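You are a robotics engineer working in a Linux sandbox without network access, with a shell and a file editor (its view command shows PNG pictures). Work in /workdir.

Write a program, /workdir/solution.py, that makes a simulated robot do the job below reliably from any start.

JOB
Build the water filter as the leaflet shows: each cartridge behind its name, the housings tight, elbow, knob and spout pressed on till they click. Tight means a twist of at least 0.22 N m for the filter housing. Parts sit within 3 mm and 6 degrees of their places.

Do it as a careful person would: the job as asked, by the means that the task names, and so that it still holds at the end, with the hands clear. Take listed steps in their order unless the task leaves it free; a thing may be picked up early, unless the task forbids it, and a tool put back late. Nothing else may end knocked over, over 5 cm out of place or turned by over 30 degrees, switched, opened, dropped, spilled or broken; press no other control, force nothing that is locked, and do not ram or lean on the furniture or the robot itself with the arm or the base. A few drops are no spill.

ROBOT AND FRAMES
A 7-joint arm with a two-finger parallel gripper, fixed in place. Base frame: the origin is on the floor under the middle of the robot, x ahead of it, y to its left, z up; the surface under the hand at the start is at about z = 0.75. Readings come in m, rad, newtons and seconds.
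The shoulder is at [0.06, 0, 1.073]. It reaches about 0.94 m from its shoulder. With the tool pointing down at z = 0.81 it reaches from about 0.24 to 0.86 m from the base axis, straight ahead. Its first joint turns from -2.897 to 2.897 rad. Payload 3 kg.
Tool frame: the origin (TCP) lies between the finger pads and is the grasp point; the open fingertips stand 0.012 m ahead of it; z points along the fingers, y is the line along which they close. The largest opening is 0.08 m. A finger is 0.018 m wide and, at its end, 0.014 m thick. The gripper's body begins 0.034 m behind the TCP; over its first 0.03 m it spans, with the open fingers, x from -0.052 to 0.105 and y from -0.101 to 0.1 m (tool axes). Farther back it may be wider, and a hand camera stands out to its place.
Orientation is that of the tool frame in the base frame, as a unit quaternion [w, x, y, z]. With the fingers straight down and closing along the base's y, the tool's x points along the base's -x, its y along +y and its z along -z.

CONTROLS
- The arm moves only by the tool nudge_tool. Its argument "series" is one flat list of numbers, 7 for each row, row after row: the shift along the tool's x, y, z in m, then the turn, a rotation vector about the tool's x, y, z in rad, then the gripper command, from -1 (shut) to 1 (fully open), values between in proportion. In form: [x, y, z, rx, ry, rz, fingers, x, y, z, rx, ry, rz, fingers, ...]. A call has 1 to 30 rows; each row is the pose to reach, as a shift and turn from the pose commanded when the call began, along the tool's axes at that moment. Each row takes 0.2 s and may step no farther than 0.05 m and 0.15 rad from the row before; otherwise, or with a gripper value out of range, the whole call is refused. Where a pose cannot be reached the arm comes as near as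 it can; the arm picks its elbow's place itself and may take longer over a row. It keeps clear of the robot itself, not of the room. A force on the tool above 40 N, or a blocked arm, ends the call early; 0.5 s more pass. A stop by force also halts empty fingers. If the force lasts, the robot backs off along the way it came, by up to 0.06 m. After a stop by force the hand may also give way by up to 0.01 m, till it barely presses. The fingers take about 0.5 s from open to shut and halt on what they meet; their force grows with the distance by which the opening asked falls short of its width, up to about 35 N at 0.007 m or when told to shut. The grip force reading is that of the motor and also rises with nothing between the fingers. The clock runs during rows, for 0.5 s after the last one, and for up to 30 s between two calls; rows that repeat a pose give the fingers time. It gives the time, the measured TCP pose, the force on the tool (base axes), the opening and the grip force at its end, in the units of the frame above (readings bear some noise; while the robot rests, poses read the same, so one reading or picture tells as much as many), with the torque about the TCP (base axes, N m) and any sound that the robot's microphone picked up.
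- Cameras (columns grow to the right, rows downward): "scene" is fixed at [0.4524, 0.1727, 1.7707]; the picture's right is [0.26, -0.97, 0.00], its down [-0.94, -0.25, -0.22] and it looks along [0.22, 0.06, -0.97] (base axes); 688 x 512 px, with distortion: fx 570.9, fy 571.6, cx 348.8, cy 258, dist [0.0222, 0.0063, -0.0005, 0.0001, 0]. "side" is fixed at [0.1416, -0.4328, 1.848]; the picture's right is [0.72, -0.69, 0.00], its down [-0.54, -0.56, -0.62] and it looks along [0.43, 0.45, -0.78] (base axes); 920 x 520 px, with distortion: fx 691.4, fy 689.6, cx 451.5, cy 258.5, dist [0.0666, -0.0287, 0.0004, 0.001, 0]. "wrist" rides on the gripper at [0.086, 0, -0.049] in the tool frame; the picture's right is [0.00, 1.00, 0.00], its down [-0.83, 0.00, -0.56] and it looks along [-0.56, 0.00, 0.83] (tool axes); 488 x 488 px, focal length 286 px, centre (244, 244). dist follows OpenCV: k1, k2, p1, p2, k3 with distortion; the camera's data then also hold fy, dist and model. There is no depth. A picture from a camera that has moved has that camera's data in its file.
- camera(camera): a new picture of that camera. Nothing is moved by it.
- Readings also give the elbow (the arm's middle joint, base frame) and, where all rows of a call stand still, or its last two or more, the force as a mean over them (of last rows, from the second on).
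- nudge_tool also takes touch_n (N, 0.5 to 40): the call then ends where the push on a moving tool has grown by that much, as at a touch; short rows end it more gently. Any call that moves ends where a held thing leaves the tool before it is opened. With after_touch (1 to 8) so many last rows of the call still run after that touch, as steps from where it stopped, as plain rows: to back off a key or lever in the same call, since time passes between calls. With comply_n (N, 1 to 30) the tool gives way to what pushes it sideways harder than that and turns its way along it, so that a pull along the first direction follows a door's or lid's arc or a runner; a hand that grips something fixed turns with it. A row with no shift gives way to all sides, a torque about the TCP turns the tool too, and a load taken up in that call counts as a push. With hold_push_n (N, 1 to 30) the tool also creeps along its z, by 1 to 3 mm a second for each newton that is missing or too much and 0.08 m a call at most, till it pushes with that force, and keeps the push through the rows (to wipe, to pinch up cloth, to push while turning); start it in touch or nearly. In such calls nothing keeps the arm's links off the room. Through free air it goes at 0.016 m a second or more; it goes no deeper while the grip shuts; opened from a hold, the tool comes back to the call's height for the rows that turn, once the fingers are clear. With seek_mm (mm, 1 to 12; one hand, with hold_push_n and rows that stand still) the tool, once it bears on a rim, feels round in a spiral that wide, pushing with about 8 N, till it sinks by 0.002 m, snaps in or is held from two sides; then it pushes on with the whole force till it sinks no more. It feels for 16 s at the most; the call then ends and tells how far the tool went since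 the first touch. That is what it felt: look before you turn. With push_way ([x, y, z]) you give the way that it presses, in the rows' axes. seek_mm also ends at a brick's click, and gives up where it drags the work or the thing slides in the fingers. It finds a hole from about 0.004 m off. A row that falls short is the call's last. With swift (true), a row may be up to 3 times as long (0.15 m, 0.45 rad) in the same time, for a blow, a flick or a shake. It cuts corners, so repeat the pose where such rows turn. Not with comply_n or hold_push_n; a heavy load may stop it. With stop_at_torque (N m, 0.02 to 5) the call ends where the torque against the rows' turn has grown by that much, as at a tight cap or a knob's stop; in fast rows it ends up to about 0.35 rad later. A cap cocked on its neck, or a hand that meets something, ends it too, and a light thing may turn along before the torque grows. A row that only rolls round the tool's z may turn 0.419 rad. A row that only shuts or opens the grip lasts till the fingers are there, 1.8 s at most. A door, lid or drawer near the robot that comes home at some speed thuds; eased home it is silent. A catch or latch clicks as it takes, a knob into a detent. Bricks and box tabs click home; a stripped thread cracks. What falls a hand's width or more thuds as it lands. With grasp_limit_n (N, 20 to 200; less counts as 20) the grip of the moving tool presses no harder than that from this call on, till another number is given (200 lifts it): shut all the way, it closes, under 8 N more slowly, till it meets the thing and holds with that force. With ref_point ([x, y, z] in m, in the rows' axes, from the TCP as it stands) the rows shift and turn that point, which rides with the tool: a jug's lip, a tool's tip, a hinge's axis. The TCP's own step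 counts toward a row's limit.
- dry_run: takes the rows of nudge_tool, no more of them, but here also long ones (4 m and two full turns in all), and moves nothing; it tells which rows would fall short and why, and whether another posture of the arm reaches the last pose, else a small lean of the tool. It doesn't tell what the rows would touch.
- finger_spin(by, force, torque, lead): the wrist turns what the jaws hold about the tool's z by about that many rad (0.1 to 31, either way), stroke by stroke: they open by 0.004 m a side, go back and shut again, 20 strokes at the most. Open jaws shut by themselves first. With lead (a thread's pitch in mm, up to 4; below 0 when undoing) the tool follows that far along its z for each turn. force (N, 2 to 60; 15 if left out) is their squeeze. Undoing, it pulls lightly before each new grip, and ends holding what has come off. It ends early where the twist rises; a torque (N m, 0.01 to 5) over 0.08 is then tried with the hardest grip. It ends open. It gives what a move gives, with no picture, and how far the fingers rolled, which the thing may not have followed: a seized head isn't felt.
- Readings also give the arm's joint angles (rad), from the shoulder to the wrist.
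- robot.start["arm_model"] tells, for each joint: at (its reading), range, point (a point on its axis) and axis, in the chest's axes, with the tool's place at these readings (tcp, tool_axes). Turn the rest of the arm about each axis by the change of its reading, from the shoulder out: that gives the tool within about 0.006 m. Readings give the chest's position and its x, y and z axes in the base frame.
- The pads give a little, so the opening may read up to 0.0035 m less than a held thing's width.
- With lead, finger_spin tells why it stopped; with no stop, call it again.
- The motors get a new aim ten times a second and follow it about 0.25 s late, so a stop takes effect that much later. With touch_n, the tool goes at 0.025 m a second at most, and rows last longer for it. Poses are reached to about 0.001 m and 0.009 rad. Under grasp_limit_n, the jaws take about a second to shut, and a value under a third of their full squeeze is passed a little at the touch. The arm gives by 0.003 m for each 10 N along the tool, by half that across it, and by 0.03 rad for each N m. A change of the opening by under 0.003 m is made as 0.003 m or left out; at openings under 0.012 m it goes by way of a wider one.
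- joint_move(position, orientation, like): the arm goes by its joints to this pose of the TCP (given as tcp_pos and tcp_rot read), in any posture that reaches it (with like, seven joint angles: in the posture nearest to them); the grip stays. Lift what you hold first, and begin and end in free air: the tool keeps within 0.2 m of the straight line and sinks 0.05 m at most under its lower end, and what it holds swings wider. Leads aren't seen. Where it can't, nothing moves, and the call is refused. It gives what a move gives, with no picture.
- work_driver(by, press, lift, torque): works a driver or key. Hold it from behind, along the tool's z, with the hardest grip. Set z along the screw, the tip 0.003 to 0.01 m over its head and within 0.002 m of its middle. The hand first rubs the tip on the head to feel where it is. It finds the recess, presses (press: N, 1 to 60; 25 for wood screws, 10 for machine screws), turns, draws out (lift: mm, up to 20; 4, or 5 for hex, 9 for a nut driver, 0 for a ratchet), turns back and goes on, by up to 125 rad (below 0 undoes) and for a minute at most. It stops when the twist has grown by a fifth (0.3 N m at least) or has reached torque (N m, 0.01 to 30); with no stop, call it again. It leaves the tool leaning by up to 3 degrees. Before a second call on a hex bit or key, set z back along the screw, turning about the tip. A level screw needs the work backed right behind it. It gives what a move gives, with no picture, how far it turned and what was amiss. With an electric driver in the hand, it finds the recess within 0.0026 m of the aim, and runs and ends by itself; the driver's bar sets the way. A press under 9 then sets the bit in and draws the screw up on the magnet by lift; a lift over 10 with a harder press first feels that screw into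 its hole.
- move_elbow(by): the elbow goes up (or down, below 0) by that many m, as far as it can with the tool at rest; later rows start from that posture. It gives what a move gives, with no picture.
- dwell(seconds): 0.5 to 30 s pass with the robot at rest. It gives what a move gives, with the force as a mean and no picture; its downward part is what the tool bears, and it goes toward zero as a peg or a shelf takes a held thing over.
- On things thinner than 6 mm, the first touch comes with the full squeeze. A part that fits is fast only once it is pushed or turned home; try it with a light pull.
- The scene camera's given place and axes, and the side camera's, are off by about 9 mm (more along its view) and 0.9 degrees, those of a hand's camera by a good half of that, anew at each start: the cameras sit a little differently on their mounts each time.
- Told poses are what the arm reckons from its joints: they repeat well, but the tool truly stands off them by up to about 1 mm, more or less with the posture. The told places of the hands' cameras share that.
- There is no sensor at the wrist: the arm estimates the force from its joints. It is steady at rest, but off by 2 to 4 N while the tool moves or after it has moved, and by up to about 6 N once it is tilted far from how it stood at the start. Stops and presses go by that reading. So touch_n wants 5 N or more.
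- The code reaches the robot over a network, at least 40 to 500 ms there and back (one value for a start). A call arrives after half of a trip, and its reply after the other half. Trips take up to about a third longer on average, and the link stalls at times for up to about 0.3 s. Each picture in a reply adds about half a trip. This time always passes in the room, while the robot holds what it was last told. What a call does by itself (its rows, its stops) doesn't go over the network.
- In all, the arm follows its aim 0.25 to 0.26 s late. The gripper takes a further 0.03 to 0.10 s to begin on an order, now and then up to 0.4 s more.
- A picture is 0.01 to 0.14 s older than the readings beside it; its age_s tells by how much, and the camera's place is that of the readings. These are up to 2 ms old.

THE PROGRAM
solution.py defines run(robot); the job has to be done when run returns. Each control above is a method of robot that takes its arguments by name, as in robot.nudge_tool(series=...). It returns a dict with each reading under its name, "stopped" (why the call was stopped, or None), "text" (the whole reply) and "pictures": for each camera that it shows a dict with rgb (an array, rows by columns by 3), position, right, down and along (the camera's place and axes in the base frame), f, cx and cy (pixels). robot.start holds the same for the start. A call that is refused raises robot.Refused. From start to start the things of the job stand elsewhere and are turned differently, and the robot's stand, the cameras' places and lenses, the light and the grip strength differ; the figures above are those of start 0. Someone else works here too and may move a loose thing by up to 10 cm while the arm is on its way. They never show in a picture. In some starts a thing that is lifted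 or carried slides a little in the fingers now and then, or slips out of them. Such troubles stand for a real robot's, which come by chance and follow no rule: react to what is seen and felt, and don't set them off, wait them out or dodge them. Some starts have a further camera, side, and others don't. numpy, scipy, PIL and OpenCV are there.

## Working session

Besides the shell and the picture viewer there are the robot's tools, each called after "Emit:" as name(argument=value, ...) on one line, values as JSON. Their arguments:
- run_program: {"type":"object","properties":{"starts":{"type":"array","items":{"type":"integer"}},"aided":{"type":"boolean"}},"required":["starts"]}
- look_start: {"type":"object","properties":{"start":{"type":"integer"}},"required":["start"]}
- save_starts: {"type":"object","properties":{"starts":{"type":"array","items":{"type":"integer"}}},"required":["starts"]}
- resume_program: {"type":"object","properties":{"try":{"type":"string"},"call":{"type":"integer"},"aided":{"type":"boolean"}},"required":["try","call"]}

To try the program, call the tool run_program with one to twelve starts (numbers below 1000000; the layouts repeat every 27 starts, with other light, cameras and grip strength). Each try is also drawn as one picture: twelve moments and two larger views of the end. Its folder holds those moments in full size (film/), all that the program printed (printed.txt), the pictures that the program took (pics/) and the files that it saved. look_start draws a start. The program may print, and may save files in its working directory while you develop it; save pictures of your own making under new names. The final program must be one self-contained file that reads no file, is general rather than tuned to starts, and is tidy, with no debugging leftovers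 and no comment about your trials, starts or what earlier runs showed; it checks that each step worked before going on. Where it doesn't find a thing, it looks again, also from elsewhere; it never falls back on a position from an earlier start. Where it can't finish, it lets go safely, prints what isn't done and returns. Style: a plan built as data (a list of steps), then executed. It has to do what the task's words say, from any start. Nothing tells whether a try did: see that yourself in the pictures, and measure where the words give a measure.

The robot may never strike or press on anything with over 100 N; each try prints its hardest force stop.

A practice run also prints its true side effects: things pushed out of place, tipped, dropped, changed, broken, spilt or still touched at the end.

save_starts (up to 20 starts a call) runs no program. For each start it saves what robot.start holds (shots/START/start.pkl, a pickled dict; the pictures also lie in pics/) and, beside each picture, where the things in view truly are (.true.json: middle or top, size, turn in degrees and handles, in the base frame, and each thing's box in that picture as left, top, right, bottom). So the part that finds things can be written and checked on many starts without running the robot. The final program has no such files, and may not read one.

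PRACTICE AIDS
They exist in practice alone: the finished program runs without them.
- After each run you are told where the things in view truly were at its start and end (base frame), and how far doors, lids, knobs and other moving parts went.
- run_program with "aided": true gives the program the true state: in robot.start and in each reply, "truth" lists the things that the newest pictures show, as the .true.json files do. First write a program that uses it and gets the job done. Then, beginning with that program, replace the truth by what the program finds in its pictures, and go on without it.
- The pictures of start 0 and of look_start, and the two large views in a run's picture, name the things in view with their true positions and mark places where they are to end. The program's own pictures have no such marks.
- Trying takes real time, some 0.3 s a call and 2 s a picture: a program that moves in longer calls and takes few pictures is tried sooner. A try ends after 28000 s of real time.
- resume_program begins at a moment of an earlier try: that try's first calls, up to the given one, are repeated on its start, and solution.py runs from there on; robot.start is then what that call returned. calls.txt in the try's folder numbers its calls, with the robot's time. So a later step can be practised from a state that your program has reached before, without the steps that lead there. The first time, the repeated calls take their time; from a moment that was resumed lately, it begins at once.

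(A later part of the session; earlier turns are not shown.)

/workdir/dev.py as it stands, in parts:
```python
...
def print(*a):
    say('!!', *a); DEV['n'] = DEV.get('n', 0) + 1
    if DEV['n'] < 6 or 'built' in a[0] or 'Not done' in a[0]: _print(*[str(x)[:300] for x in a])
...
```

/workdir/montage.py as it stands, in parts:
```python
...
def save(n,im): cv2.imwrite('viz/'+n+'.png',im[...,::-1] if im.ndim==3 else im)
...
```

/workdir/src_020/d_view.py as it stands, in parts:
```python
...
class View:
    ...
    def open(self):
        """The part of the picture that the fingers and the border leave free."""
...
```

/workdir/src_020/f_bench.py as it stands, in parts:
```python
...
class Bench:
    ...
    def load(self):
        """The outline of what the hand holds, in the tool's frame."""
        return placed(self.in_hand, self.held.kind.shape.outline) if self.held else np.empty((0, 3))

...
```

```bash
cd /workdir && cat src/h_hand.py
```

```text
# ---------------------------------------------------------------------------------------------
# Taking, carrying and fastening
# ---------------------------------------------------------------------------------------------

TIGHTENING_TORQUE = 0.32
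THREAD_PITCH = 3.0
PROBES = [*(4 * MM * circle(Z, 6)), *(7.5 * MM * circle(Z, 10))]
SLIDES = [np.array([aside * MM, 0, down * MM, 0, pitch * DEG, 0]) for aside, down, pitch in (
    (0, 0, 0), (0, 6, 0), (0, 12, 0), (-6, 0, 0), (6, 0, 0),
    (0, 0, -8), (0, 0, 8), (0, 0, -16), (0, 0, 16))]


class Hold:
    """Follows a part in the fingers by how its look changes from the moment of the grasp.

    A part is taken to slide downward, unless the picture shows that it turned or went aside."""

    TURNS = np.array([2, 3, 3]) * DEG

    def __init__(self, kind, in_hand, tool, view):
        self.shape, self.downward = kind.shape, self.downward_in(tool)
        self.lever = length(placed(in_hand, kind.shape.outline)).max()
        first = self.appearance(tool @ in_hand, tool, view, (2 * MM, 2 * MM), self.TURNS)
        self.bias, self.clarity = between(first.pose, tool @ in_hand), first.support

    @staticmethod
    def downward_in(tool):
        return np.arctan2(-tool[2, 0], -tool[2, 2])

    def appearance(self, pose, tool, view, leeway, turns, slide=None):
        """The fit to a view: a close one, or a loose one that begins with the part slid."""
        guess = Guess(Body(self.shape, pose), tool @ turned(Y, self.downward),
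                      [leeway[0], 0.5 * MM, leeway[1], *turns])
        if slide is not None:
            guess.change, guess.doubt = slide, guess.doubt * [1, 1, 2, 1, 3, 1]
        fit([view], [guess], blur=2 if slide is None else 6)
        return guess

    def update(self, in_hand, tool, view):
        """The part's pose in the tool's frame, given where it was before."""
        swing, self.downward = self.downward_in(tool) - self.downward, self.downward_in(tool)
        across_sight = length(unit(tool[:3, 3] - view.eye)[:2])
        likely = (0.03 + np.array([np.sin(swing) ** 2, 2 * across_sight ** 6])) * MM
        pose = tool @ in_hand @ np.linalg.inv(self.bias)
        best = self.appearance(pose, tool, view, likely, [0.4 * MM / self.lever] * 3)
        for leeway, slides, gain in ((likely, [None], 0.08), (likely, SLIDES, 0.1),
                                     ((3 * MM, 2 * MM), SLIDES, 0.3)):
            if best.support < self.clarity - gain:
                rival = max((self.appearance(pose, tool, view, leeway, self.TURNS, slide)
                             for slide in slides), key=lambda guess: guess.support)
                if rival.support > best.support + gain:
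                    best = rival
        if best.support < support([view], Body(self.shape, pose)) + 0.15:
            return in_hand
        return between(tool, best.pose @ self.bias)


class Hand:
    """What the hand can do with things. Each action checks itself, and raises Mishap if amiss."""

    def __init__(self, bench):
        self.bench, self.arm, self.hold = bench, bench.arm, None

    def approach(self, thing, grip, views):
        """Brings the open fingers round a thing, after a last look from just before it."""
        bench, arm = self.bench, self.arm
        bench.tried.append(thing.pose @ grip.tool)
        arm.set_fingers(grip.opening)
        bench.go(thing.pose @ grip.tool @ BACK_OUT)
        view = bench.snap()
        bench.refine(thing, [*views, view], 2 * MM)
        if bench.support(thing, [view]) < 0.25:
            thing.found = False
            raise Mishap("it is not where it was seen")
        tool = thing.pose @ grip.tool
        arm.move_freely(tool @ pose_of(-0.03 * Z))
        if arm.feel(tool) > 2.5 * MM:
            arm.move(tool @ BACK_OUT)
            raise Mishap("the fingers met something on their way to it")

    def grasp(self, thing, grip, views):
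        bench, arm = self.bench, self.arm
        self.approach(thing, grip, views)
        arm.set_fingers(0)
        if abs(arm.width - grip.width) > 3 * MM:
            self.back_out(grip.opening)
            raise Mishap("the fingers did not close on it as they should")
        bench.held, bench.grip = thing, grip
        self.hold = Hold(thing.kind, bench.in_hand, arm.pose, bench.snap())

    def rise(self, height):
        arm = self.arm
        return arm.move(arm.within_reach(shifted(arm.pose, height * Z)), 0.006)

    def back_out(self, opening):
        arm = self.arm
        arm.set_fingers(opening)
        arm.expect_free(arm.move(arm.within_reach(arm.pose @ BACK_OUT), 0.008))

    def let_go(self, opening=None):
        bench = self.bench
        bench.held.pose, bench.held = self.arm.pose @ bench.in_hand, None
        self.back_out(opening or bench.grip.opening)

    def check_hold(self, view):
        """Sees how the part sits in the fingers. Returns how far it has strayed."""
        bench, before = self.bench, self.bench.load()
        in_hand = self.hold.update(bench.in_hand, self.arm.pose, view)
        bench.grip = bench.grip._replace(tool=np.linalg.inv(in_hand))
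        return length(bench.load() - before).max()

    def over(self, place, height):
        """The tool's pose that has the part at some height over a place."""
        return shifted(place.pose, height * Z) @ self.bench.grip.tool

    def aim(self, place):
        """Checks by sight both the hold and the thing that the part is to go on."""
        bench, view = self.bench, self.bench.snap()
        if self.check_hold(view) > 6 * MM:
            raise Mishap("it has slid in the fingers")
        if place.carrier:
            bench.refine(place.carrier, [view], 2 * MM)
            if bench.support(place.carrier, [view]) < 0.25:
                place.carrier.found = False
                raise Mishap(f"the {place.carrier.name} is not where it was seen")

    def bring(self, place):
        """Carries the part to just above a place."""
        bench, arm = self.bench, self.arm
        bench.tried.append(self.over(place, 0))
        low = self.over(place, place.depth + 5 * MM)
        outline = np.vstack([placed(low, np.vstack([HAND, bench.load()])),
                             *finger_points(low[None], arm.width)])
        bench.go(arm.within_reach(shifted(low, max(bench.relief().lift_to_clear(outline), 0) * Z)))
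        self.aim(place)
        arm.move_freely(self.over(place, place.depth + 5 * MM), 0.01)
        self.aim(place)
        arm.move_freely(self.over(place, place.depth + 4 * MM))

    def drop(self, place):
        """Lets a ring fall over its boss; the fingers part no more than the pin allows."""
        self.arm.feel(self.over(place, 0))
        self.let_go(9 * MM)

    def height_over(self, place):
        return (self.arm.pose - self.over(place, 0))[2, 3]

    def lower(self, place):
        """Lowers the part until it bears on something. Tells whether it went in."""
        arm = self.arm
        arm.feel(shifted(arm.pose, -(self.height_over(place) + 4 * MM) * Z), 6)
        if self.height_over(place) > 4 * MM and not arm.clicked:
            arm.push_down(8, 3 * MM)
        return self.height_over(place) < 6.5 * MM or arm.clicked

    def insert(self, place):
        """Lowers the part into a place; if it lands on the rim, it is tried a little aside."""
        if self.lower(place):
            return
        for aside in placed(turned(Z, len(self.bench.tried)), PROBES):
            self.rise(4 * MM)
            self.arm.move_freely(shifted(self.over(place, place.depth + 4 * MM), aside))
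            self.arm.feel(shifted(self.arm.pose, -8 * MM * Z), 6)
            if self.height_over(place) < place.depth - 2.5 * MM and self.lower(place):
                return
        raise Mishap("it did not find its way in")

    def stand(self, place):
        """Lowers the part until it stands, and lets go."""
        if place.depth:
            self.insert(place)
        elif self.arm.feel(self.over(place, -4 * MM)) > 10 * MM:
            raise Mishap("it came to rest too high")
        self.let_go()

    def cover(self, place):
        """Lowers a housing over its cartridge onto the thread, and lets go."""
        arm = self.arm
        if arm.feel(self.over(place, 12 * MM)) > 3 * MM:
            raise Mishap("it caught on its way down")
        self.aim(place)
        arm.move(self.over(place, 11 * MM))
        arm.feel(self.over(place, -4 * MM))
        if self.height_over(place) > 6 * MM:
            arm.push_down(8, 5 * MM)
        if self.height_over(place) > 6 * MM:
            raise Mishap("it came to rest too high")
        self.let_go()

    def press(self, place):
        """Pushes the part in, harder each time, until it clicks, and lets go."""
        self.insert(place)
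        for force, seek in ((16, 0), (24, 0), (30, 3 * MM), (30, 0)):
            if not self.arm.clicked:
                self.arm.push_down(force, seek)
        if not self.arm.clicked:
            raise Mishap("it did not click")
        self.let_go()

    def straddle(self, tools, costs, opening):
        """Takes the open fingers down to the cheapest of some tool poses, and returns it."""
        if not np.isfinite(costs).any():
            raise Mishap("its seat is out of reach")
        tool = tools[np.argmin(costs)]
        self.bench.tried.append(tool)
        self.arm.set_fingers(opening)
        self.bench.go(tool @ BACK_OUT)
        if self.arm.feel(tool) > 2.5 * MM:
            raise Mishap("the fingers met something on their way down")
        return tool

    def pat_down(self, thing, seat):
        """Centres a ring on its boss and presses it down on both sides, for it may hang askew."""
        bench, arm = self.bench, self.arm
        slope = thing.pose[:3, 2] - Z
        across = unit(slope) if length(slope) > 6 * DEG else arm.pose[:3, 1]
        tools = seat @ SPINS @ SEAL_PRESS.tool
        costs = Room(bench, thing, bench.base).costs(tools, np.full(len(tools), SEAL_PRESS.opening))
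        costs -= 20 * (tools[:, :3, 1] @ across) ** 2 + tools[:, :3, 1] @ arm.pose[:3, 1]
        tool = self.straddle(tools, costs, SEAL_PRESS.opening)
        arm.set_fingers(SEAL_PRESS.width + 10 * MM)
        arm.move_freely(shifted(tool, 18 * MM * Z), 0.006)
        arm.set_fingers(SEAL_PRESS.width)
        arm.feel(tool, stride=0.0015)
        self.back_out(SEAL_PRESS.width + 4 * MM)

    def tighten(self, thing, seat):
        """Screws a standing housing down until the twist is reached."""
        bench, arm = self.bench, self.arm
        tools = shifted(seat, (thing.pose - seat)[2, 3] * Z) @ SPINS @ CAP_GRIP.tool
        costs = Room(bench, thing).costs(tools, np.full(len(tools), CAP_GRIP.opening))
        self.straddle(tools, costs, CAP_GRIP.opening)
        for _ in range(3):
            stopped = arm.note(bench.robot.finger_spin(by=16, force=30, torque=TIGHTENING_TORQUE,
                                                       lead=THREAD_PITCH))
            if stopped:
                break
        self.back_out(CAP_GRIP.opening)
        if "rose to the torque" not in (stopped or ""):
            raise Mishap(f"it did not come tight ({stopped})")

    def slide(self, thing, shift, views):
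        """Slides a thing along the table."""
        bench, arm = self.bench, self.arm
        (costs,), _ = Room(bench).rate(thing.kind, [thing.pose])
        costs += [grip.cost for grip in thing.kind.grips]
        if not np.isfinite(costs).any():
            raise Mishap(f"there is no way to grip the {thing.name}")
        grip = thing.kind.grips[np.argmin(costs)]
        self.grasp(thing, grip, views)
        try:
            arm.expect_free(arm.move(shifted(arm.pose, shift), 0.005))
        finally:
            self.let_go()

    def recover(self):
        """Gets the hand back into free air, and notes a part that it has lost."""
        bench, arm = self.bench, self.arm
        if bench.held and arm.width < bench.grip.width / 2:
            lost, bench.held = bench.held, None
            lost.pose, lost.found = arm.pose @ bench.in_hand, False
            arm.note(bench.robot.dwell(seconds=2))
        self.rise(0.025)
```

```bash
cd /workdir && ls runs/020_start107/pics | head -140 | tr '\n' ' '; cat runs/020_start107/pics/273_wrist.json; ls runs/020_start107/film
```

```text
000_scene.json 000_scene.png 000_side.json 000_side.png 000_wrist.json 000_wrist.png 005_wrist.json 005_wrist.png 007_wrist.json 007_wrist.png 011_wrist.json 011_wrist.png 013_wrist.json 013_wrist.png 017_wrist.json 017_wrist.png 021_wrist.json 021_wrist.png 026_wrist.json 026_wrist.png 030_wrist.json 030_wrist.png 037_wrist.json 037_wrist.png 045_wrist.json 045_wrist.png 051_wrist.json 051_wrist.png 056_wrist.json 056_wrist.png 061_wrist.json 061_wrist.png 065_wrist.json 065_wrist.png 068_wrist.json 068_wrist.png 072_wrist.json 072_wrist.png 075_wrist.json 075_wrist.png 079_wrist.json 079_wrist.png 082_wrist.json 082_wrist.png 088_wrist.json 088_wrist.png 093_wrist.json 093_wrist.png 1001_wrist.json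 1001_wrist.png 1004_wrist.json 1004_wrist.png 1008_wrist.json 1008_wrist.png 100_wrist.json 100_wrist.png 1011_wrist.json 1011_wrist.png 1014_wrist.json 1014_wrist.png 1017_wrist.json 1017_wrist.png 1019_wrist.json 1019_wrist.png 1021_wrist.json 1021_wrist.png 1024_wrist.json 1024_wrist.png 103_wrist.json 103_wrist.png 107_wrist.json 107_wrist.png 110_wrist.json 110_wrist.png 116_wrist.json 116_wrist.png 118_wrist.json 118_wrist.png 122_wrist.json 122_wrist.png 126_wrist.json 126_wrist.png 145_wrist.json 145_wrist.png 149_wrist.json 149_wrist.png 153_wrist.json 153_wrist.png 159_wrist.json 159_wrist.png 163_wrist.json 163_wrist.png 165_wrist.json 165_wrist.png 170_wrist.json 170_wrist.png 173_wrist.json 173_wrist.png 191_wrist.json 191_wrist.png 195_wrist.json 195_wrist.png 198_wrist.json 198_wrist.png 202_wrist.json 202_wrist.png 206_wrist.json 206_wrist.png 208_wrist.json 208_wrist.png 213_wrist.json 213_wrist.png 216_wrist.json 216_wrist.png 235_wrist.json 235_wrist.png 238_wrist.json 238_wrist.png 241_wrist.json 241_wrist.png 245_wrist.json 245_wrist.png 250_wrist.json 250_wrist.png 252_wrist.json 252_wrist.png 255_wrist.json 255_wrist.png 257_wrist.json 257_wrist.png 267_wrist.json 267_wrist.png 270_wrist.json 270_wrist.png 273_wrist.json 273_wrist.png 276_wrist.json 276_wrist.png 282_wrist.json 282_wrist.png {"position": [0.5344, 0.3937, 1.0566], "right": [-0.5256, 0.8476, 0.0732], "down": [0.7522, 0.4228, 0.5053], "along": [0.3973, 0.3207, -0.8598], "f": 286.5, "cx": 244.0, "cy": 244.0, "age_s": 0.125}00_0s.png
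01_49s.png
02_109s.png
03_226s.png
04_320s.png
05_508s.png
06_707s.png
07_1092s.png
08_1280s.png
09_1502s.png
10_1851s.png
11_2131s.png
```

```bash
cd /workdir && export OMP_NUM_THREADS=1 && cat > /tmp/m.py <<'E'
import glob,re,sys,json,numpy as np
from PIL import Image, ImageDraw
run=sys.argv[1]; lo,hi=int(sys.argv[2]),int(sys.argv[3])
cams=[int(l.split()[0]) for l in open(f'runs/{run}/calls.txt') if l.strip().endswith('camera')]
P=sorted([p for p in glob.glob(f'runs/{run}/pics/*.png') if not p.split('/')[-1].startswith('000')],key=lambda p:int(p.split('/')[-1].split('_')[0]))
print(len(cams),len(P))
ims=[]
for c,p in zip(cams,P):
    if lo<=c<=hi:
        j=json.load(open(p[:-4]+'.json')); print(c,p,j['position'],j['along'])
        im=Image.open(p).convert('RGB').resize((400,400)); ImageDraw.Draw(im).text((4,4),str(c),fill='yellow'); ims.append(im)
cols=4; W=Image.new('RGB',(400*cols,400*((len(ims)+cols-1)//cols)))
for i,im in enumerate(ims): W.paste(im,(400*(i%cols),400*(i//cols)))
W.save('viz/m.png')
E
cp /tmp/m.py pm.py; python3 pm.py 020_start107 264 300
```

```text
298 298
264 runs/020_start107/pics/302_wrist.png [0.7805, 0.0672, 1.059] [-0.7133, 0.0967, -0.6941]
267 runs/020_start107/pics/305_wrist.png [0.7482, 0.4009, 1.0575] [-0.433, 0.2228, -0.8734]
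272 runs/020_start107/pics/310_wrist.png [0.6196, 0.3891, 0.9037] [0.4946, 0.4909, -0.7172]
277 runs/020_start107/pics/315_wrist.png [0.6245, 0.3935, 0.8637] [0.4904, 0.4951, -0.7172]
279 runs/020_start107/pics/317_wrist.png [0.6247, 0.3937, 0.8892] [0.4906, 0.4949, -0.7171]
284 runs/020_start107/pics/323_wrist.png [0.5421, 0.1864, 1.0932] [0.1118, -0.4929, -0.8629]
287 runs/020_start107/pics/326_wrist.png [0.4085, -0.0539, 1.0518] [0.5479, 0.4805, -0.6847]
291 runs/020_start107/pics/330_wrist.png [0.6777, -0.0528, 1.0521] [-0.476, 0.5525, -0.6843]
295 runs/020_start107/pics/335_wrist.png [0.4079, 0.216, 1.0514] [0.5552, -0.4751, -0.6828]
298 runs/020_start107/pics/338_wrist.png [0.6642, -0.2269, 1.1316] [0.3418, -0.0245, -0.9394]
300 runs/020_start107/pics/340_wrist.png [0.64, -0.0532, 1.1317] [0.3381, 0.0227, -0.9408]
```

View /workdir/viz/m.png

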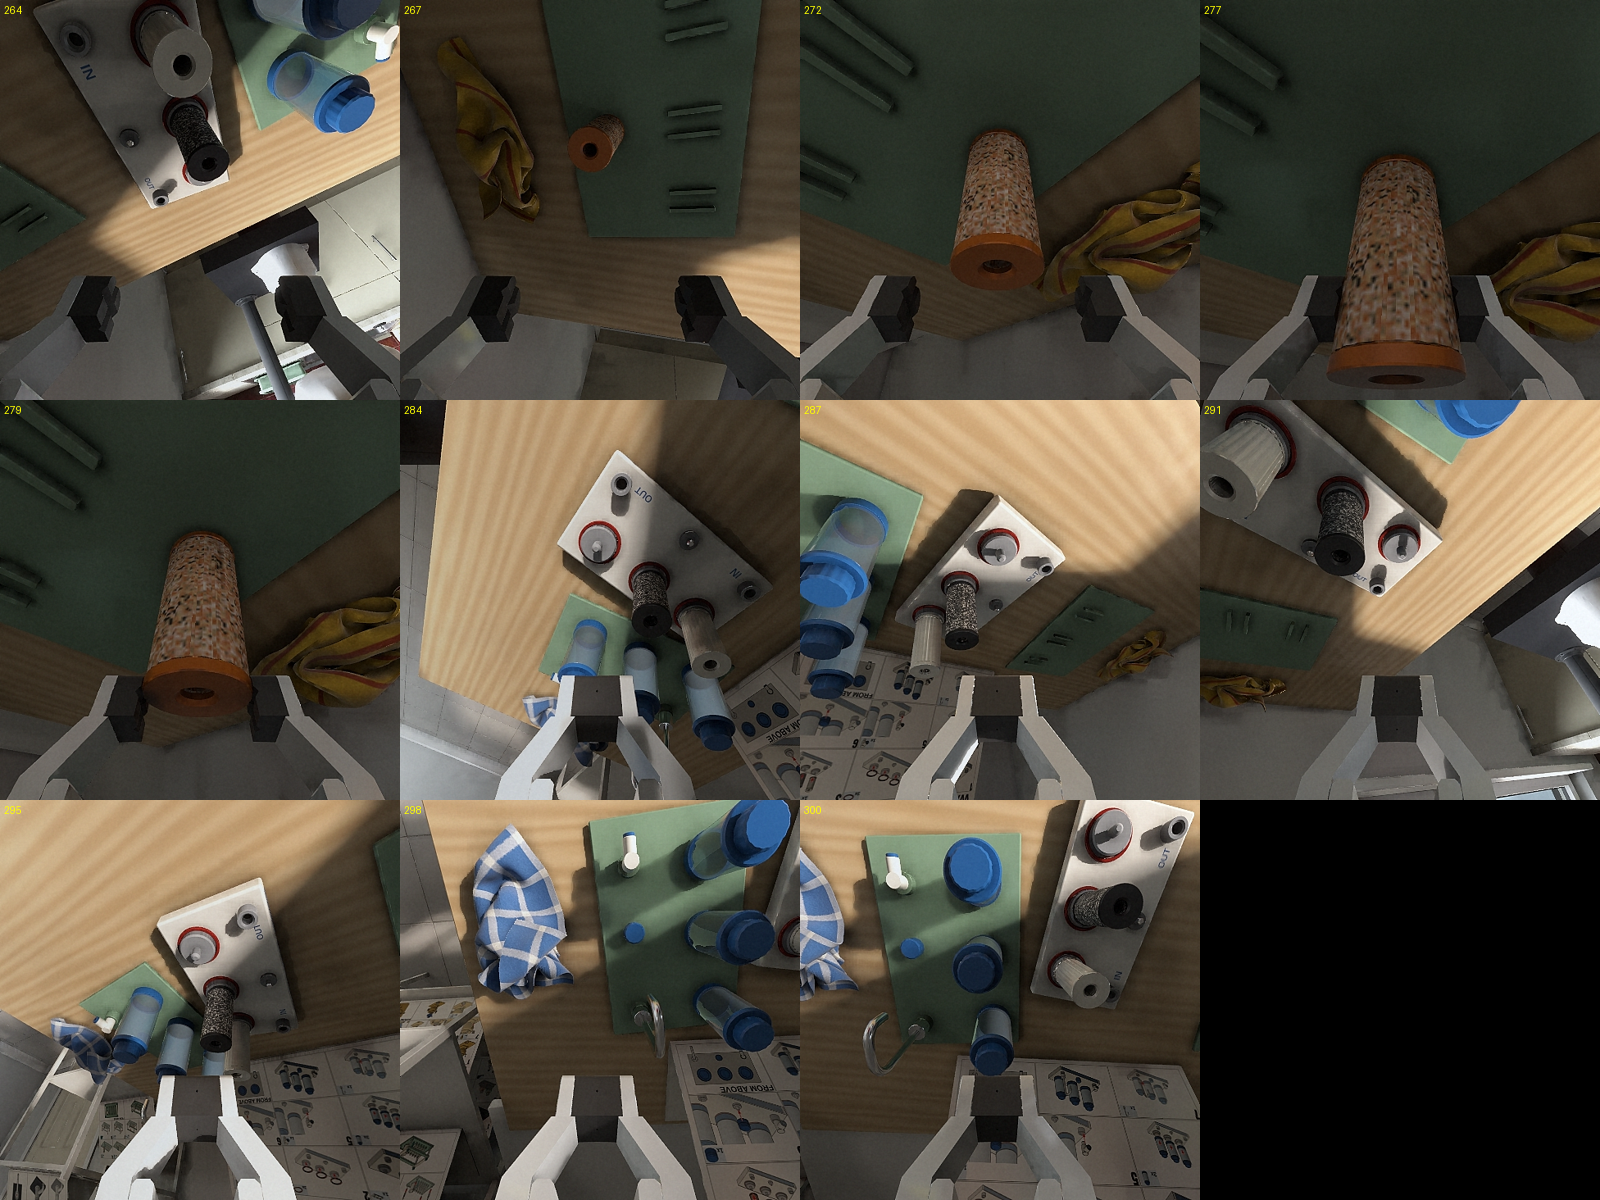

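```bash
cd /workdir && cat src/c_arm.py
```

```text
# ---------------------------------------------------------------------------------------------
# Room to move: the hand's outline and a height map of the table
# ---------------------------------------------------------------------------------------------

FINGER = np.vstack([box_points((-9, 9), (0, 14), (0, 12), 4),
                    box_points((-9, 9), (0, 18), (-12, 0), 6),
                    box_points((-10, 10), (0, 27), (-34, -16), 7)])
FINGERS = np.vstack([FINGER, FINGER * [1, -1, 1]])
FINGER_SIDE = np.repeat([1.0, -1.0], len(FINGER))
HAND = np.vstack([box_points((-21, 21), (-102, 102), (-44, -34), 10),
                  box_points((-32, 32), (-104, 104), (-100, -50), 11),
                  box_points((-52, -25), (-18, 18), (-90, -39), 9),
                  box_points((72, 105), (-20, 20), (-85, -39), 9),
                  box_points((32, 72), (-14, 14), (-100, -60), 14),
                  box_points((-45, 45), (-85, 45), (-165, -100), 18)])
LINK_BALL = 0.056 * np.vstack([[-Z], circle(Z, 12), unit(circle(Z, 10) - 0.8 * Z)])


def finger_points(tools, openings):
    """The fingers' outline for a stack of tool poses, each with its own opening."""
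    apart = np.reshape(openings, (-1, 1, 1)) / 2 * FINGER_SIDE[:, None]
    return placed(tools, FINGERS) + apart * tools[:, None, :3, 1]


class Relief:
    """The highest point of things over each cell of the table, widened by several margins."""

    CELL = 2 * MM
    MARGINS = np.array([2, 4, 8, 14, 22]) * MM

    def __init__(self, points, floor=TABLE):
        self.floor, self.corner = floor, points[:, :2].min(0) - 0.03
        size = ((points[:, :2].max(0) + 0.03 - self.corner) / self.CELL).astype(int) + 1
        self.height = np.full(size, floor, np.float32)
        np.maximum.at(self.height, self.cells(points), points[:, 2])
        widths = 2 * np.round(self.MARGINS / self.CELL).astype(int) + 1
        self.widened = np.stack([
            cv2.dilate(self.height, cv2.getStructuringElement(cv2.MORPH_ELLIPSE, (width, width)))
            for width in widths])

    def cells(self, points):
        index = ((points[..., :2] - self.corner) / self.CELL).astype(np.int32)
        return tuple(np.clip(index[..., k], 0, self.height.shape[k] - 1) for k in (0, 1))

    def gap(self, points):
        """The least distance from each set of points to the relief; below zero if inside it."""
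        cells, heights = self.cells(points), points[..., 2].astype(np.float32)
        above = np.stack([(heights - layer[cells]).min(-1) for layer in self.widened], -1)
        gap = np.hypot(np.r_[0, self.MARGINS[:-1]], np.maximum(above, 0)).min(-1)
        return np.where(above[..., 0] < 0, above[..., 0], np.minimum(gap, self.MARGINS[-1]))

    def fringe(self, layer):
        """Points just outside the things, at their height."""
        inner, outer = self.widened[layer - 1], self.widened[layer]
        cells = np.argwhere((outer > self.floor) & (inner == self.floor))
        return np.c_[self.corner + (cells + 0.5) * self.CELL, outer[tuple(cells.T)]]

    def buried(self, points):
        """The share of the points that lie inside things."""
        return (points[:, 2] < self.height[self.cells(points)] - 4 * MM).mean()

    def is_bare(self, points):
        """Whether nothing stands at or next to any of the points."""
        return (self.widened[2][self.cells(points)] <= self.floor).all()

    def lift_to_clear(self, points):
        """How far the points have to rise to pass over everything with the widest margin."""
        return float((self.widened[-1][self.cells(points)] - points[..., 2]).max()
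                     + self.MARGINS[-1])


# ---------------------------------------------------------------------------------------------
# The arm
# ---------------------------------------------------------------------------------------------

class Linkage:
    """The arm's kinematics, with the third joint kept straight."""

    REACH = 0.712
    EASY_REACH = 0.67

    def __init__(self, start):
        model = start["arm_model"]
        chest, tool = np.eye(4), np.eye(4)
        chest[:3] = np.c_[np.transpose(start["chest axes"]), start["chest position"]]
        tool[:3] = np.c_[np.transpose(model["tool_axes"]), model["tcp"]]
        self.tool = chest @ tool
        self.rest, self.limits = np.array(model["at"]), np.array(model["range"])
        self.points = placed(chest, model["point"])
        self.axes = unit(np.array(model["axis"]) @ chest[:3, :3].T)
        self.shoulder = self.points[1]
        wrist = placed(np.linalg.inv(self.tool), self.points[5:6])[0]
        self.wrist_back, self.wrist_aside = -wrist[2], length(wrist[:2])

    def azimuth(self, places):
        return np.arctan2(places[..., 1] - self.shoulder[1], places[..., 0] - self.shoulder[0])

    def radius(self, places):
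        return length((places - self.shoulder)[..., :2])

    def stretch(self, tools):
        """About how far the wrist is from the shoulder at these tool poses."""
        along = tools[..., :3, 2]
        home = self.shoulder - tools[..., :3, 3] + self.wrist_back * along
        aside = unit(home - (home * along).sum(-1, keepdims=True) * along)
        return length(home - self.wrist_aside * aside)

    def forward(self, joints):
        """Tool poses, and each joint's point and axis, for a stack of joint angles."""
        frame = np.tile(np.eye(4), (len(joints), 1, 1))
        link = frame.copy()
        points, axes = [], []
        for point, axis, angle in zip(self.points, self.axes, (joints - self.rest).T):
            points.append(frame[:, :3, :3] @ point + frame[:, :3, 3])
            axes.append(frame[:, :3, :3] @ axis)
            link[:, :3, :3] = Rotation.from_rotvec(angle[:, None] * axis).as_matrix()
            link[:, :3, 3] = point - link[:, :3, :3] @ point
            frame = frame @ link
        return frame @ self.tool, np.stack(points, 1), np.stack(axes, 1)

    def solve(self, tools, wrist=None):
        """Joint angles for tool poses, their least margin to a limit, and the forearm's outline.

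        With `wrist`, the last three joints are kept near those angles."""
        joints = np.tile([0, 0.5, 0, 1.6, 0, 1.0, 0], (len(tools), 1))
        joints[:, 0] = self.azimuth(tools[:, :3, 3])
        joints[:, 6] = joints[:, 0] - lean_and_spin(tools)[1]
        if wrist is not None:
            joints = np.c_[self.solve(tools)[0][:, :4], np.tile(wrist, (len(tools), 1))]
        for _ in range(20):
            now, points, axes = self.forward(joints)
            error = np.c_[4 * (tools - now)[:, :3, 3], turn_of(tools @ np.linalg.inv(now))]
            slopes = np.concatenate([4 * np.cross(axes, now[:, None, :3, 3] - points), axes], 2)
            slopes[:, 2] = 0
            normal = slopes @ np.swapaxes(slopes, 1, 2) + 0.003 * np.eye(7)
            joints += np.clip(np.linalg.solve(normal, slopes @ error[..., None])[..., 0], -0.4, 0.4)
            joints[:, 3] = np.maximum(joints[:, 3], 0.55)
        middle = self.limits[6].mean() if wrist is None else wrist[2]
        joints[:, 6] = middle + wrapped(joints[:, 6] - middle)
        margin = np.minimum(joints - self.limits[:, 0], self.limits[:, 1] - joints).min(1)
        margin[length(error) > 0.01] = -1
        return joints, margin, self.forearm(tools, points[:, 3], points[:, 5], axes[:, 5])

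    def forearm(self, tools, elbow, wrist, across):
        behind = tools[:, :3, 3] - self.wrist_back * tools[:, :3, 2]
        balls = [behind, (behind + wrist) / 2, wrist - 0.025 * across, wrist + 0.075 * across]
        balls += [wrist + share * (elbow - wrist) + aside * across
                  for share, aside in ((0.15, 0.06), (0.3, 0.04), (0.5, 0.0))]
        return (np.stack(balls, 1)[:, :, None] + LINK_BALL).reshape(len(tools), -1, 3)

    def course(self, first, last, joints):
        """Poses round the shoulder from one to another, turned as the joints turn evenly."""
        shares = np.linspace(0, 1, 80)[:, None]
        ends = np.vstack([self.solve(first[None], joints[4:])[0], self.solve(last[None])[0]])
        tools = self.forward(ends[0] + shares * (ends[1] - ends[0]))[0]
        misses = [turn_of(between(tools[k], end)) for k, end in ((0, first), (-1, last))]
        amends = Rotation.from_rotvec((1 - shares) * misses[0] + shares * misses[1])
        tools[:, :3, :3] = tools[:, :3, :3] @ amends.as_matrix()
        places = np.array([first[:3, 3], last[:3, 3]])
        ends = np.c_[self.azimuth(places), self.radius(places), places[:, 2]]
        azimuths, radii, heights = (ends[0] + shares * (ends[1] - ends[0])).T
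        tools[:, :3, 3] = np.c_[self.shoulder[0] + radii * np.cos(azimuths),
                                self.shoulder[1] + radii * np.sin(azimuths), heights]
        steps = between(tools[:-1], tools[1:])
        strides = np.maximum(length(steps[:, :3, 3]) / 0.04, length(turn_of(steps)) / 0.09)
        return some(tools, int(strides.sum()) + 2)


def lean_and_spin(tools):
    """Splits tool poses into a lean (a level rotation vector) and a spin about the vertical."""
    x, y, z, w = Rotation.from_matrix((tools @ DOWNWARD)[..., :3, :3]).as_quat().T
    spin = 2 * np.arctan2(z, w)
    lean = Rotation.from_quat(np.transpose([x, y, z, w])) * Rotation.from_rotvec(
        -np.multiply.outer(spin, Z))
    return lean.as_rotvec(), spin


GIVE = 0.3 * MM  # by which the arm gives way to each newton


class Arm:
    """Moves the tool, and keeps the newest readings."""

    def __init__(self, robot):
        self.robot = robot
        self.linkage = Linkage(robot.start)
        self.opening, self.clicked = robot.start["gripper_width"], False
        self.note(robot.start)

    def note(self, reading):
        self.reading = reading
        self.pose = pose_of(reading["tcp_pos"],
                            Rotation.from_quat(np.roll(reading["tcp_rot"], -1)).as_rotvec())
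        self.width = reading["gripper_width"]
        self.force = np.array(reading["wrist_force"])
        for sound in re.findall("click|snap|pop", str(reading.get("heard", ""))):
            self.clicked = sound != "pop"
        return reading["stopped"]

    def follow(self, poses, **options):
        """Runs through the poses, one row each. Returns why it was stopped, if it was."""
        grip = float(np.clip(self.opening / 0.04 - 1, -1, 1))
        origin, poses = self.pose, list(poses)
        while poses:
            rows, last = [], origin
            while poses and len(rows) < 30 and (not rows or length(rows[-1][3:6]) < 2.2):
                last = poses.pop(0)
                step = between(origin, last)
                rows.append(np.r_[step[:3, 3], turn_of(step), grip])
            series = np.concatenate(rows).tolist()
            stopped = self.note(self.robot.nudge_tool(series=series, **options))
            if stopped and "left the tool" in stopped:
                raise Mishap("the part slipped from the fingers")
            if stopped or "out of reach" in self.reading["text"]:
                return stopped or "out of reach"
            origin = last
        return None

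    @staticmethod
    def line(first, last, stride):
        """Rows from one pose straight to another."""
        way, turn = (last - first)[:3, 3], turn_of(between(first, last))
        count = max(1, int(np.ceil(max(length(way) / stride, length(turn) / 0.1))))
        return [shifted(first, share * way) @ pose_of(turn=share * turn)
                for share in np.arange(1, count + 1) / count]

    def move(self, goal, stride=0.015, **options):
        return self.follow(self.line(self.pose, goal, stride), **options)

    def move_freely(self, goal, stride=0.015):
        """A straight move through free air that ends right at the goal."""
        self.expect_free(self.move(goal, stride))
        self.settle(goal)

    def feel(self, goal, force=8.0, stride=0.004):
        """Moves gently toward the goal until something is met. Returns how much way is left."""
        left = np.inf
        for _ in range(3):
            stopped = self.move(goal, stride, touch_n=force)
            before, left = left, length((goal - self.pose)[:3, 3])
            if not stopped or before - left < 1 * MM:
                break
        return left

    def push_down(self, force, seek=0.0):
        """Pushes down with a force, after feeling for a hole `seek` far round; then eases off."""
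        idle, down = self.force[2], self.pose[:3, :3].T @ -Z
        self.follow([self.pose] * 10, hold_push_n=force, push_way=down.tolist(),
                    **({"seek_mm": seek / MM} if seek else {}))
        for _ in range(3):
            if self.force[2] - idle > 9:
                self.follow([shifted(self.pose, (self.force[2] - idle - 6) * GIVE * Z)] * 3)

    def settle(self, goal):
        if length((goal - self.pose)[:3, 3]) > 0.6 * MM:
            self.expect_free(self.move(goal))

    @staticmethod
    def expect_free(stopped):
        if stopped:
            raise Mishap(f"a move was cut short ({stopped})")

    def set_fingers(self, opening):
        """Opens or shuts the fingers and waits for them; 0 shuts with full force."""
        self.opening = opening
        self.follow([self.pose] * 3)

    def within_reach(self, tool):
        """The pose, drawn toward the shoulder as far as the arm's length demands."""
        while self.linkage.stretch(tool) > Linkage.REACH:
            tool = shifted(tool, -2 * MM * heading(self.linkage.azimuth(tool[:3, 3])))
        return tool

    def raise_elbow(self):
        """Brings the elbow back up if it has drifted aside."""
        if abs(self.reading["joint angles"][2]) > 0.5:
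            with suppress(self.robot.Refused):
                self.note(self.robot.move_elbow(by=0.15))

    def travel(self, goal, relief, load=np.empty((0, 3))):
        """Goes up, across and down to the goal, with a load (tool frame) clear of the relief."""
        self.raise_elbow()
        ends, level = (self.pose, goal), max(self.pose[2, 3], goal[2, 3])
        for _ in range(3):
            first, last = (self.within_reach(shifted(end, (level - end[2, 3]) * Z)) for end in ends)
            across = self.linkage.course(first, last, self.reading["joint angles"])
            across = np.array([self.within_reach(tool) for tool in across])
            outline = np.concatenate([placed(across, np.vstack([HAND, load])),
                                      finger_points(across, max(self.width, self.opening)),
                                      self.linkage.solve(across)[2]], 1)
            lift = max(relief.lift_to_clear(outline), 0)
            across[:, 2, 3] += lift
            level += lift
            if lift < 5 * MM:
                break
        across = [self.within_reach(tool) for tool in across]
        rows = self.upright_line(self.pose, across[0]) + across[:1]
        for before, after in zip(across, across[1:]):
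            rows += self.line(before, after, 0.045)
        rows += across[-1:] * 2 + self.upright_line(goal, across[-1])[-2::-1] + [goal] * 2
        self.expect_free(self.follow(rows))
        self.settle(goal)

    def upright_line(self, low, high):
        """Rows from a low pose to one above it, which stay plumb as long as the reach allows."""
        rows = [low]
        for rise in spread(0, high[2, 3] - low[2, 3], 0.025)[1:]:
            rows += self.line(rows[-1], self.within_reach(shifted(low, rise * Z)), 0.03)
        return rows[1:] + self.line(rows[-1], high, 0.03)
```

```bash
cd /workdir && cat src/f_bench.py
```

```text
# ---------------------------------------------------------------------------------------------
# The table as the robot knows it
# ---------------------------------------------------------------------------------------------

@dataclass(eq=False)
class Thing:
    """`pose` is where it was last seen, and `found` whether it is believed to be there still."""
    name: str
    kind: Kind
    pose: np.ndarray = None
    found: bool = False

    @property
    def body(self):
        return Body(self.kind.shape, self.pose)

    @property
    def middle(self):
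        return placed(self.pose, self.kind.shape.middle[None])[0]

    @property
    def outline(self):
        return placed(self.pose, self.kind.shape.outline)

    def spans(self, places, margin=0.0):
        """Which places lie over its slab."""
        local = placed(np.linalg.inv(self.pose), places)
        return (abs(local[:, :2]) < self.kind.shape.slab[:2] + margin).all(1)

    def guess(self, slack=8 * MM):
        """That it rests about where it was last seen."""
        rise, tilt = self.kind.play
        turn = 1e-4 if self.kind.spins_freely(self.pose) else slack / self.kind.shape.size
        return Guess(self.body, pose_of(self.middle), [slack, slack, rise, tilt, tilt, turn])


CAMERA = np.array([0.086, 0, -0.049])
SIGHT = unit(np.array([-0.36, 0, 0.93]))


def sightings():
    """Tool poses at the origin that look down on a place from all sides, at several slants."""
    downs = [-Z] + [np.sin(slant) * heading(side) - np.cos(slant) * Z
                    for slant in (18 * DEG, 34 * DEG) for side in np.arange(0, 360, 45) * DEG]
    tools = []
    for upright_tool in SPINS[::2] @ DOWNWARD:
        sight = upright_tool[:3, :3] @ SIGHT
        tools += [turned(unit(np.cross(sight, down)), np.arccos(min(sight @ down, 1)))
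                  @ upright_tool for down in downs]
    return np.array(tools)


SIGHTINGS = sightings()


class Bench:
    """Looks at the table and keeps track of everything on it."""

    def __init__(self, robot, parts):
        self.robot, self.arm, self.mount = robot, Arm(robot), Mount()
        self.base, self.loose = Thing("base", BASE), list(parts)
        self.boards = [Thing("board", BOARD), Thing("board", BOARD)]
        self.tray, self.holders = None, []
        self.held, self.grip, self.tried = None, None, []
        self.heaps, self.clear = np.empty((2, 0, 3))
        self.fence = np.array([[1, 0, -2.0]])

    # What is known ---------------------------------------------------------------------------

    def things(self, *without):
        return [thing for thing in (self.base, *self.loose, *self.boards)
                if thing.found and thing not in without]

    @property
    def in_hand(self):
        """The pose of what the hand holds, in the tool's frame."""
        return np.linalg.inv(self.grip.tool)

    def bodies(self, *without):
        if self.held:
            self.held.pose = self.arm.pose @ self.in_hand
        return [thing.body for thing in self.things(*without)]

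    def load(self):
        """The outline of what the hand holds, in the tool's frame."""
        return placed(self.in_hand, self.held.kind.shape.outline) if self.held else np.empty((0, 3))

    def relief(self, *without, heaps=True, wary=True):
        """The height map. A wary one is high everywhere while anything is unaccounted for."""
        points = [skins(self.bodies(self.held, *without)), [[0.5, 0, TABLE]], *[self.heaps] * heaps]
        complete = all(thing.found for thing in (self.base, *self.loose))
        return Relief(np.vstack(points), TABLE + 0.19 if wary and not complete else TABLE)

    def indoors(self, outlines, margin=0.04):
        """Which outlines stay over the table as far as it was seen; beyond may be walls."""
        return (outlines[..., :2] @ self.fence[:, :2].T + self.fence[:, 2]).max((-1, -2)) < -margin

    def join_to_base(self, thing, seat):
        self.loose.remove(thing)
        self.base.kind = replace(self.base.kind,
                                 shape=self.base.kind.shape.joined(thing.kind.shape, seat))

    # Looking ---------------------------------------------------------------------------------

    def go(self, tool):
        self.arm.travel(tool, self.relief(), self.load())

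    def snap(self):
        fingers = finger_points(self.arm.pose[None], self.arm.width)[0]
        picture = self.robot.camera(camera="wrist")["pictures"]["wrist"]
        return View(picture, self.mount, np.split(fingers, 2))

    def look_at(self, points, distance, earlier=(), subject=None, roll=None):
        """A view of the points from a free and easy place, and from a new side if possible.

        `roll` asks for a spin of the hand, from the one that has the camera toward the robot."""
        linkage, target = self.arm.linkage, (points.min(0) + points.max(0)) / 2
        tools = np.tile(SIGHTINGS, (3, 1, 1))
        distances = distance + np.repeat([0, 0.06, 0.14], len(SIGHTINGS))
        sights = tools[:, :3, :3] @ SIGHT
        eyes = target - distances[:, None] * sights
        tools[:, :3, 3] = eyes - tools[:, :3, :3] @ CAMERA
        joints, margins, forearms = linkage.solve(tools)
        outlines = np.concatenate([placed(tools, np.vstack([HAND[::3], self.load()])), forearms,
                                   finger_points(tools, self.arm.width)[:, ::3]], 1)
        leans, spins = lean_and_spin(tools)
        costs = (20 * (distances - distance) + 2 * length(leans) ** 2
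                 + 0.3 * abs(joints[:, 6] - self.arm.reading["joint angles"][6])
                 + 60 * np.maximum(linkage.stretch(tools) - Linkage.EASY_REACH, 0)
                 + 100 * (margins < 0.15) + 1000 * (self.relief().gap(outlines) < 20 * MM)
                 + 1000 * ~self.indoors(outlines[:, ::5]))
        if roll is not None:
            costs += 2 * wrapped(spins - linkage.azimuth(target) - roll) ** 2
        for view in earlier:
            costs += 5 * np.exp(-(length(unit(target - view.eye) - sights) / 0.45) ** 2)
        others, best = self.bodies(subject, self.held), np.argsort(costs)[:60]
        costs = costs[best] + [12 * hidden(some(points, 60), eyes[k], others).mean() for k in best]
        if costs.min() >= 1000:
            raise Mishap("there is no room to look from")
        self.go(self.arm.within_reach(tools[best[np.argmin(costs)]]))
        return self.snap()

    def look_at_thing(self, thing, earlier=(), roll=None):
        distance = 0.25 + 0.35 * thing.kind.shape.size
        return self.look_at(thing.outline, distance, earlier, thing, roll)

    def evidence(self, views, thing, on_base=False):
        """What the views say about one thing, given all the others."""
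        if thing in self.boards:
            known = skins(board.body for board in self.boards if board.found and board is not thing)
            return [Evidence(view, known) for view in views]
        if not on_base or self.base not in self.things(thing):
            return [Evidence(view, skins(self.bodies(thing, *self.boards))) for view in views]
        base, flat = skins([self.base.body]), self.base.kind.shape.skin[:, 2] == PLATE_TOP * MM
        known = np.vstack([skins(self.bodies(thing, self.base, *self.boards)), base[~flat]])
        return [Evidence(view, known, base[flat]) for view in views]

    def evidence_at(self, views, thing):
        """What the views say about a thing about the place where it is believed to be."""
        on_base = self.base.found and self.base.spans(thing.middle[None], 0.02)[0]
        return self.evidence(views, thing, on_base)

    def likeness(self, thing, views):
        return likeness(self.evidence_at(views, thing), thing.body)

    def merit(self, thing, guess, evidence, lenience=1.0):
        """How good a fit of the thing is; zero if it cannot be the thing."""
        shape, score = thing.kind.shape, likeness(evidence, guess.body)
        if score < lenience * thing.kind.likely:
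            return 0.0
        if shape.slab is None and (guess.support < lenience * 0.42 or self.relief(
                thing, heaps=False, wary=False).buried(placed(guess.pose, shape.outline)) > 0.3):
            return 0.0
        return score + 0.5 * guess.support

    def refine(self, thing, views, slack=8 * MM, blur=4.0):
        """Fits a thing to the views."""
        guess = thing.guess(slack)
        fit(views, [guess], self.bodies(thing), blur)
        self.rest(thing, guess.pose)
        return guess

    def rest(self, thing, pose):
        """Gives a thing a pose, raised by as much as a part would stick in the table or a board."""
        points = placed(pose, thing.kind.shape.skin)
        floor = np.full(len(points), TABLE)
        for board in self.things(self.base, *self.loose):
            floor[board.spans(points, -4 * MM)] = TABLE + board.kind.shape.slab[2]
        sunk = np.clip((floor - points[:, 2]).max(), 0, 4 * MM)
        thing.pose = shifted(pose, sunk * Z) if thing in self.loose else pose

    def support(self, thing, views):
        return support(views, thing.body, self.bodies(thing))

    # Finding things --------------------------------------------------------------------------

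    def grounds(self, thing, on_base, allowed):
        """The heights at which a thing may rest, each with a test of the places that it spans."""
        slabs = [slab for slab in ([self.base] if on_base else self.boards)
                 if slab.found and thing.kind.shape.slab is None]

        def on_table(places):
            return allowed(places) & ~np.any([slab.spans(places, -0.03) for slab in slabs], 0)

        return [(TABLE, on_table)] * (not on_base) + [
            (TABLE + slab.kind.shape.slab[2],
             lambda places, slab=slab: allowed(places) & slab.spans(places, 0.03))
            for slab in slabs]

    def search(self, thing, views, near=None, within=0.2):
        """The pose at which the views show a thing best, if they show it, and its merit."""
        def allowed(places):
            inside = abs(self.arm.linkage.radius(places) - 0.6) < 0.37
            return inside if near is None else inside & (length((places - near)[:, :2]) < within)

        kind, others = thing.kind, self.bodies(thing)
        best, most = None, 0.0
        for on_base in (False, True):
            grounds = self.grounds(thing, on_base, allowed)
            if grounds and best is None:
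                evidence = self.evidence(views, thing, on_base)
                for pose in candidates(evidence, kind, grounds, 5):
                    guess = replace(thing, pose=pose).guess(3 * kind.spacing)
                    fit(views, [guess], others, blur=kind.spacing / (0.75 * MM))
                    merit = self.merit(thing, guess, evidence)
                    if merit > most:
                        best, most = guess.pose, merit
        return best, most

    def spot(self, thing, views, near=None):
        """Takes a thing's pose from the views, and tells whether they show it."""
        pose, _ = self.search(thing, views, near)
        thing.found = pose is not None
        if thing.found:
            thing.pose = pose
        return thing.found

    def find(self, thing):
        """Looks for a thing about its last place, and then all over the table."""
        thing.found, views = False, []
        if thing.pose is not None:
            near = np.r_[thing.middle[:2], TABLE + 0.02]
            for _ in range(4):
                views.append(self.look_at(near + 0.08 * circle(Z, 20), 0.34, views))
                if len(views) > 1 and self.spot(thing, views, near):
                    return views
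        for depth in (0.0, -0.2, 0.12):
            views += self.sweep(depth, 0.3)
            if self.spot(thing, views):
                return views
        raise Mishap(f"the {thing.name} is nowhere to be seen")

    def find_missing(self):
        for thing in (self.base, *self.loose):
            if not thing.found:
                self.find(thing)

    def locate(self, thing):
        """Makes sure of a thing and its neighbours with a fresh look; returns the views."""
        for _ in range(4):
            self.find_missing()
            views = [self.look_at_thing(thing)]
            if not thing.kind.round:
                views.append(self.look_at_thing(thing, views))
            if not self.has_stayed(thing, views):
                views = self.find(thing)[-2:]
                views.append(self.look_at_thing(thing, views))
                thing.found = self.has_stayed(thing, views)
            self.review(views[-1], thing)
            if all(each.found for each in (self.base, *self.loose)):
                return views
        raise Mishap(f"the {thing.name} could not be made out")

    def has_stayed(self, thing, views):
        """Whether the views show a thing about where it was. Its pose is brought up to date."""
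        before, guess = thing.middle, self.refine(thing, views, 4 * MM)
        merit = self.merit(thing, guess, self.evidence_at(views, thing), lenience=0.85)
        rival, rival_merit = self.search(thing, views, before, 0.15)
        if rival_merit > merit + 0.04:
            self.rest(thing, rival)
        return max(merit, rival_merit) > 0 and length(thing.middle - before) < 0.02

    def review(self, view, *without):
        """Notices which things in plain sight are no longer where they were."""
        for thing in self.things(self.held, *self.boards, *without):
            points = thing.outline
            plain = view.shows(points) & ~hidden(points, view.eye, self.bodies(thing))
            if plain.mean() > 0.6 and length(thing.middle - view.eye) < 0.45:
                if self.likeness(thing, [view]) < 0.75 * thing.kind.likely:
                    thing.found = False

    # Getting to know the table ---------------------------------------------------------------

    def work_area(self):
        """Places on the table where the fixed camera sees the green of the boards."""
        for camera in ("scene", "side"):
            if camera in self.robot.start["pictures"]:
                view = View(self.robot.start["pictures"][camera], Mount())
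                red, green, blue = cv2.split(np.log(view.blurred(2) + 8))
                mask = ndimage.binary_opening(green - np.maximum(red, blue) > 0.05, iterations=3)
                places = view.onto_level(np.argwhere(mask)[:, ::-1], TABLE)
                places = places[self.arm.linkage.radius(places) < 1.0]
                if len(places) > 300:
                    return places
        return np.array([0.6 * heading(angle) + TABLE * Z for angle in spread(-0.9, 0.9, 0.1)])

    def sweep(self, depth=0.0, wider=0.0):
        """Views along a line across the work area, `depth` beyond its middle."""
        linkage, places = self.arm.linkage, self.work_area()
        low, high = np.percentile(linkage.azimuth(places), [3, 97])
        ahead, foot = (low + high) / 2, np.r_[linkage.shoulder[:2], TABLE]
        depth += np.percentile((places - foot) @ heading(ahead), [3, 97]).mean() + 0.04
        views = []
        for azimuth in spread(low + 0.12 - wider, high - 0.12 + wider, 0.17 / depth):
            radius = min(depth / np.cos(min(abs(azimuth - ahead), 1.0)), 0.85)
            target = foot + radius * heading(azimuth)
            tool = turned(Z, (ahead + azimuth) / 2) @ turned(Y, 0.25) @ DOWNWARD
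            focus = CAMERA + 0.4 * unit(SIGHT - 0.22 * X)
            tool = self.arm.within_reach(shifted(tool, target - tool[:3, :3] @ focus))
            if self.indoors(placed(tool, HAND)):
                self.go(tool)
                views.append(self.snap())
        return views

    def map_table(self, views):
        """Notes where the table ends, where it is clear, and heaps for what else lies on it."""
        axis, known = np.arange(-1.2, 1.2, 0.01), skins(self.bodies(*self.boards))
        cells = lattice(axis, axis, [TABLE])
        seen, ground = np.zeros((2, len(cells)))
        for view in views:
            close = length(cells - view.eye) < 0.62
            evidence, where = Evidence(view, known), view.index(view.project(cells[close]))
            seen[close] += evidence.free[where]
            ground[close] += evidence.colour("ground")[where]
        bare, covered = (np.reshape(mask, (len(axis), -1)) for mask in (
            ground > 0.35 * seen, (seen > 0) & (ground <= 0.35 * seen)))
        areas = ndimage.label(ndimage.binary_opening(bare, iterations=2))[0].ravel()
        sizes = np.bincount(areas)
        table = cells[(areas > 0) & (sizes[areas] > 0.2 * sizes[1:].max(initial=0))]
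        self.fence = ConvexHull(np.vstack([table, 0.35 * circle(Z, 12)])[:, :2]).equations
        covered = ndimage.binary_opening(covered, iterations=1)
        inward = 0.01 * ndimage.distance_transform_edt(~bare).ravel()
        heaps = (cells + np.minimum(1.5 * inward, 0.27)[:, None] * Z)[
            covered.ravel() & (self.arm.linkage.radius(cells) > 0.45)
            & self.indoors(cells[:, None], -0.01)]
        self.heaps = (heaps[:, None] + lattice((-4, 0, 4), (-4, 0, 4), [0]) * MM).reshape(-1, 3)
        self.clear = cells[ndimage.binary_erosion(bare, iterations=6).ravel()]

    def calibrate(self):
        """Learns the camera's offset by fitting the base to views from all round."""
        for _ in range(3):
            views = []
            for roll in (1.5, 0, -1.5, -2.7):
                views.append(self.look_at_thing(self.base, views, roll))
            if self.spot(self.base, views[-2:]):
                guess = self.base.guess(15 * MM)
                fit(views, [guess], blur=8, mount=self.mount)
                self.base.pose = guess.pose
                if min(self.support(self.base, [view]) for view in views) > 0.3:
                    return views
                self.mount.offset = np.eye(4)
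            else:
                self.find(self.base)
        raise Mishap("the base could not be made out from close by")

    def note_holders(self):
        """The housings' board has two holders along the side that the housings leave free."""
        housings = [thing.middle for thing in self.things() if thing.kind is HOUSING]
        boards = [board for board in self.boards
                  if housings and board.found and board.spans(np.array(housings)).sum() > 1]
        if boards:
            self.tray = tray = boards[0]
            row, robot = placed(np.linalg.inv(tray.pose),
                                [np.median(housings, 0), self.arm.linkage.shoulder])
            self.holders = [pose_of(np.multiply(at, [-np.sign(robot[0]), -np.sign(row[1]), 1]) * MM)
                            for at in HOLDERS]
            for holder in self.holders:
                tray.kind = replace(tray.kind, shape=tray.kind.shape.joined(HOLDER, holder))

    def survey(self):
        """Finds the base, the boards and the parts."""
        wide = self.sweep()
        self.mount.balance(wide)
        self.map_table(wide)
        if not self.spot(self.base, wide):
            wide = self.find(self.base)
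        around, close = self.calibrate(), []
        for board in self.boards:
            if self.spot(board, wide + around):
                for roll in (-1.5, 1.5):
                    close.append(
                        self.look_at(board.outline + 0.03 * Z, 0.33, close[-1:], board, roll))
        for thing in sorted(self.loose, key=lambda part: -part.kind.shape.size * part.kind.round):
            self.spot(thing, close + wide)
        self.note_holders()
        things = self.things()
        guesses = [thing.guess() for thing in things]
        fit(around + close, guesses, blur=2, mount=self.mount)
        for thing, guess in zip(things, guesses):
            thing.pose = guess.pose
        self.map_table(wide + around + close)
        for thing in self.loose:
            if thing.kind.stemmed:
                self.locate(thing)
        return True
```

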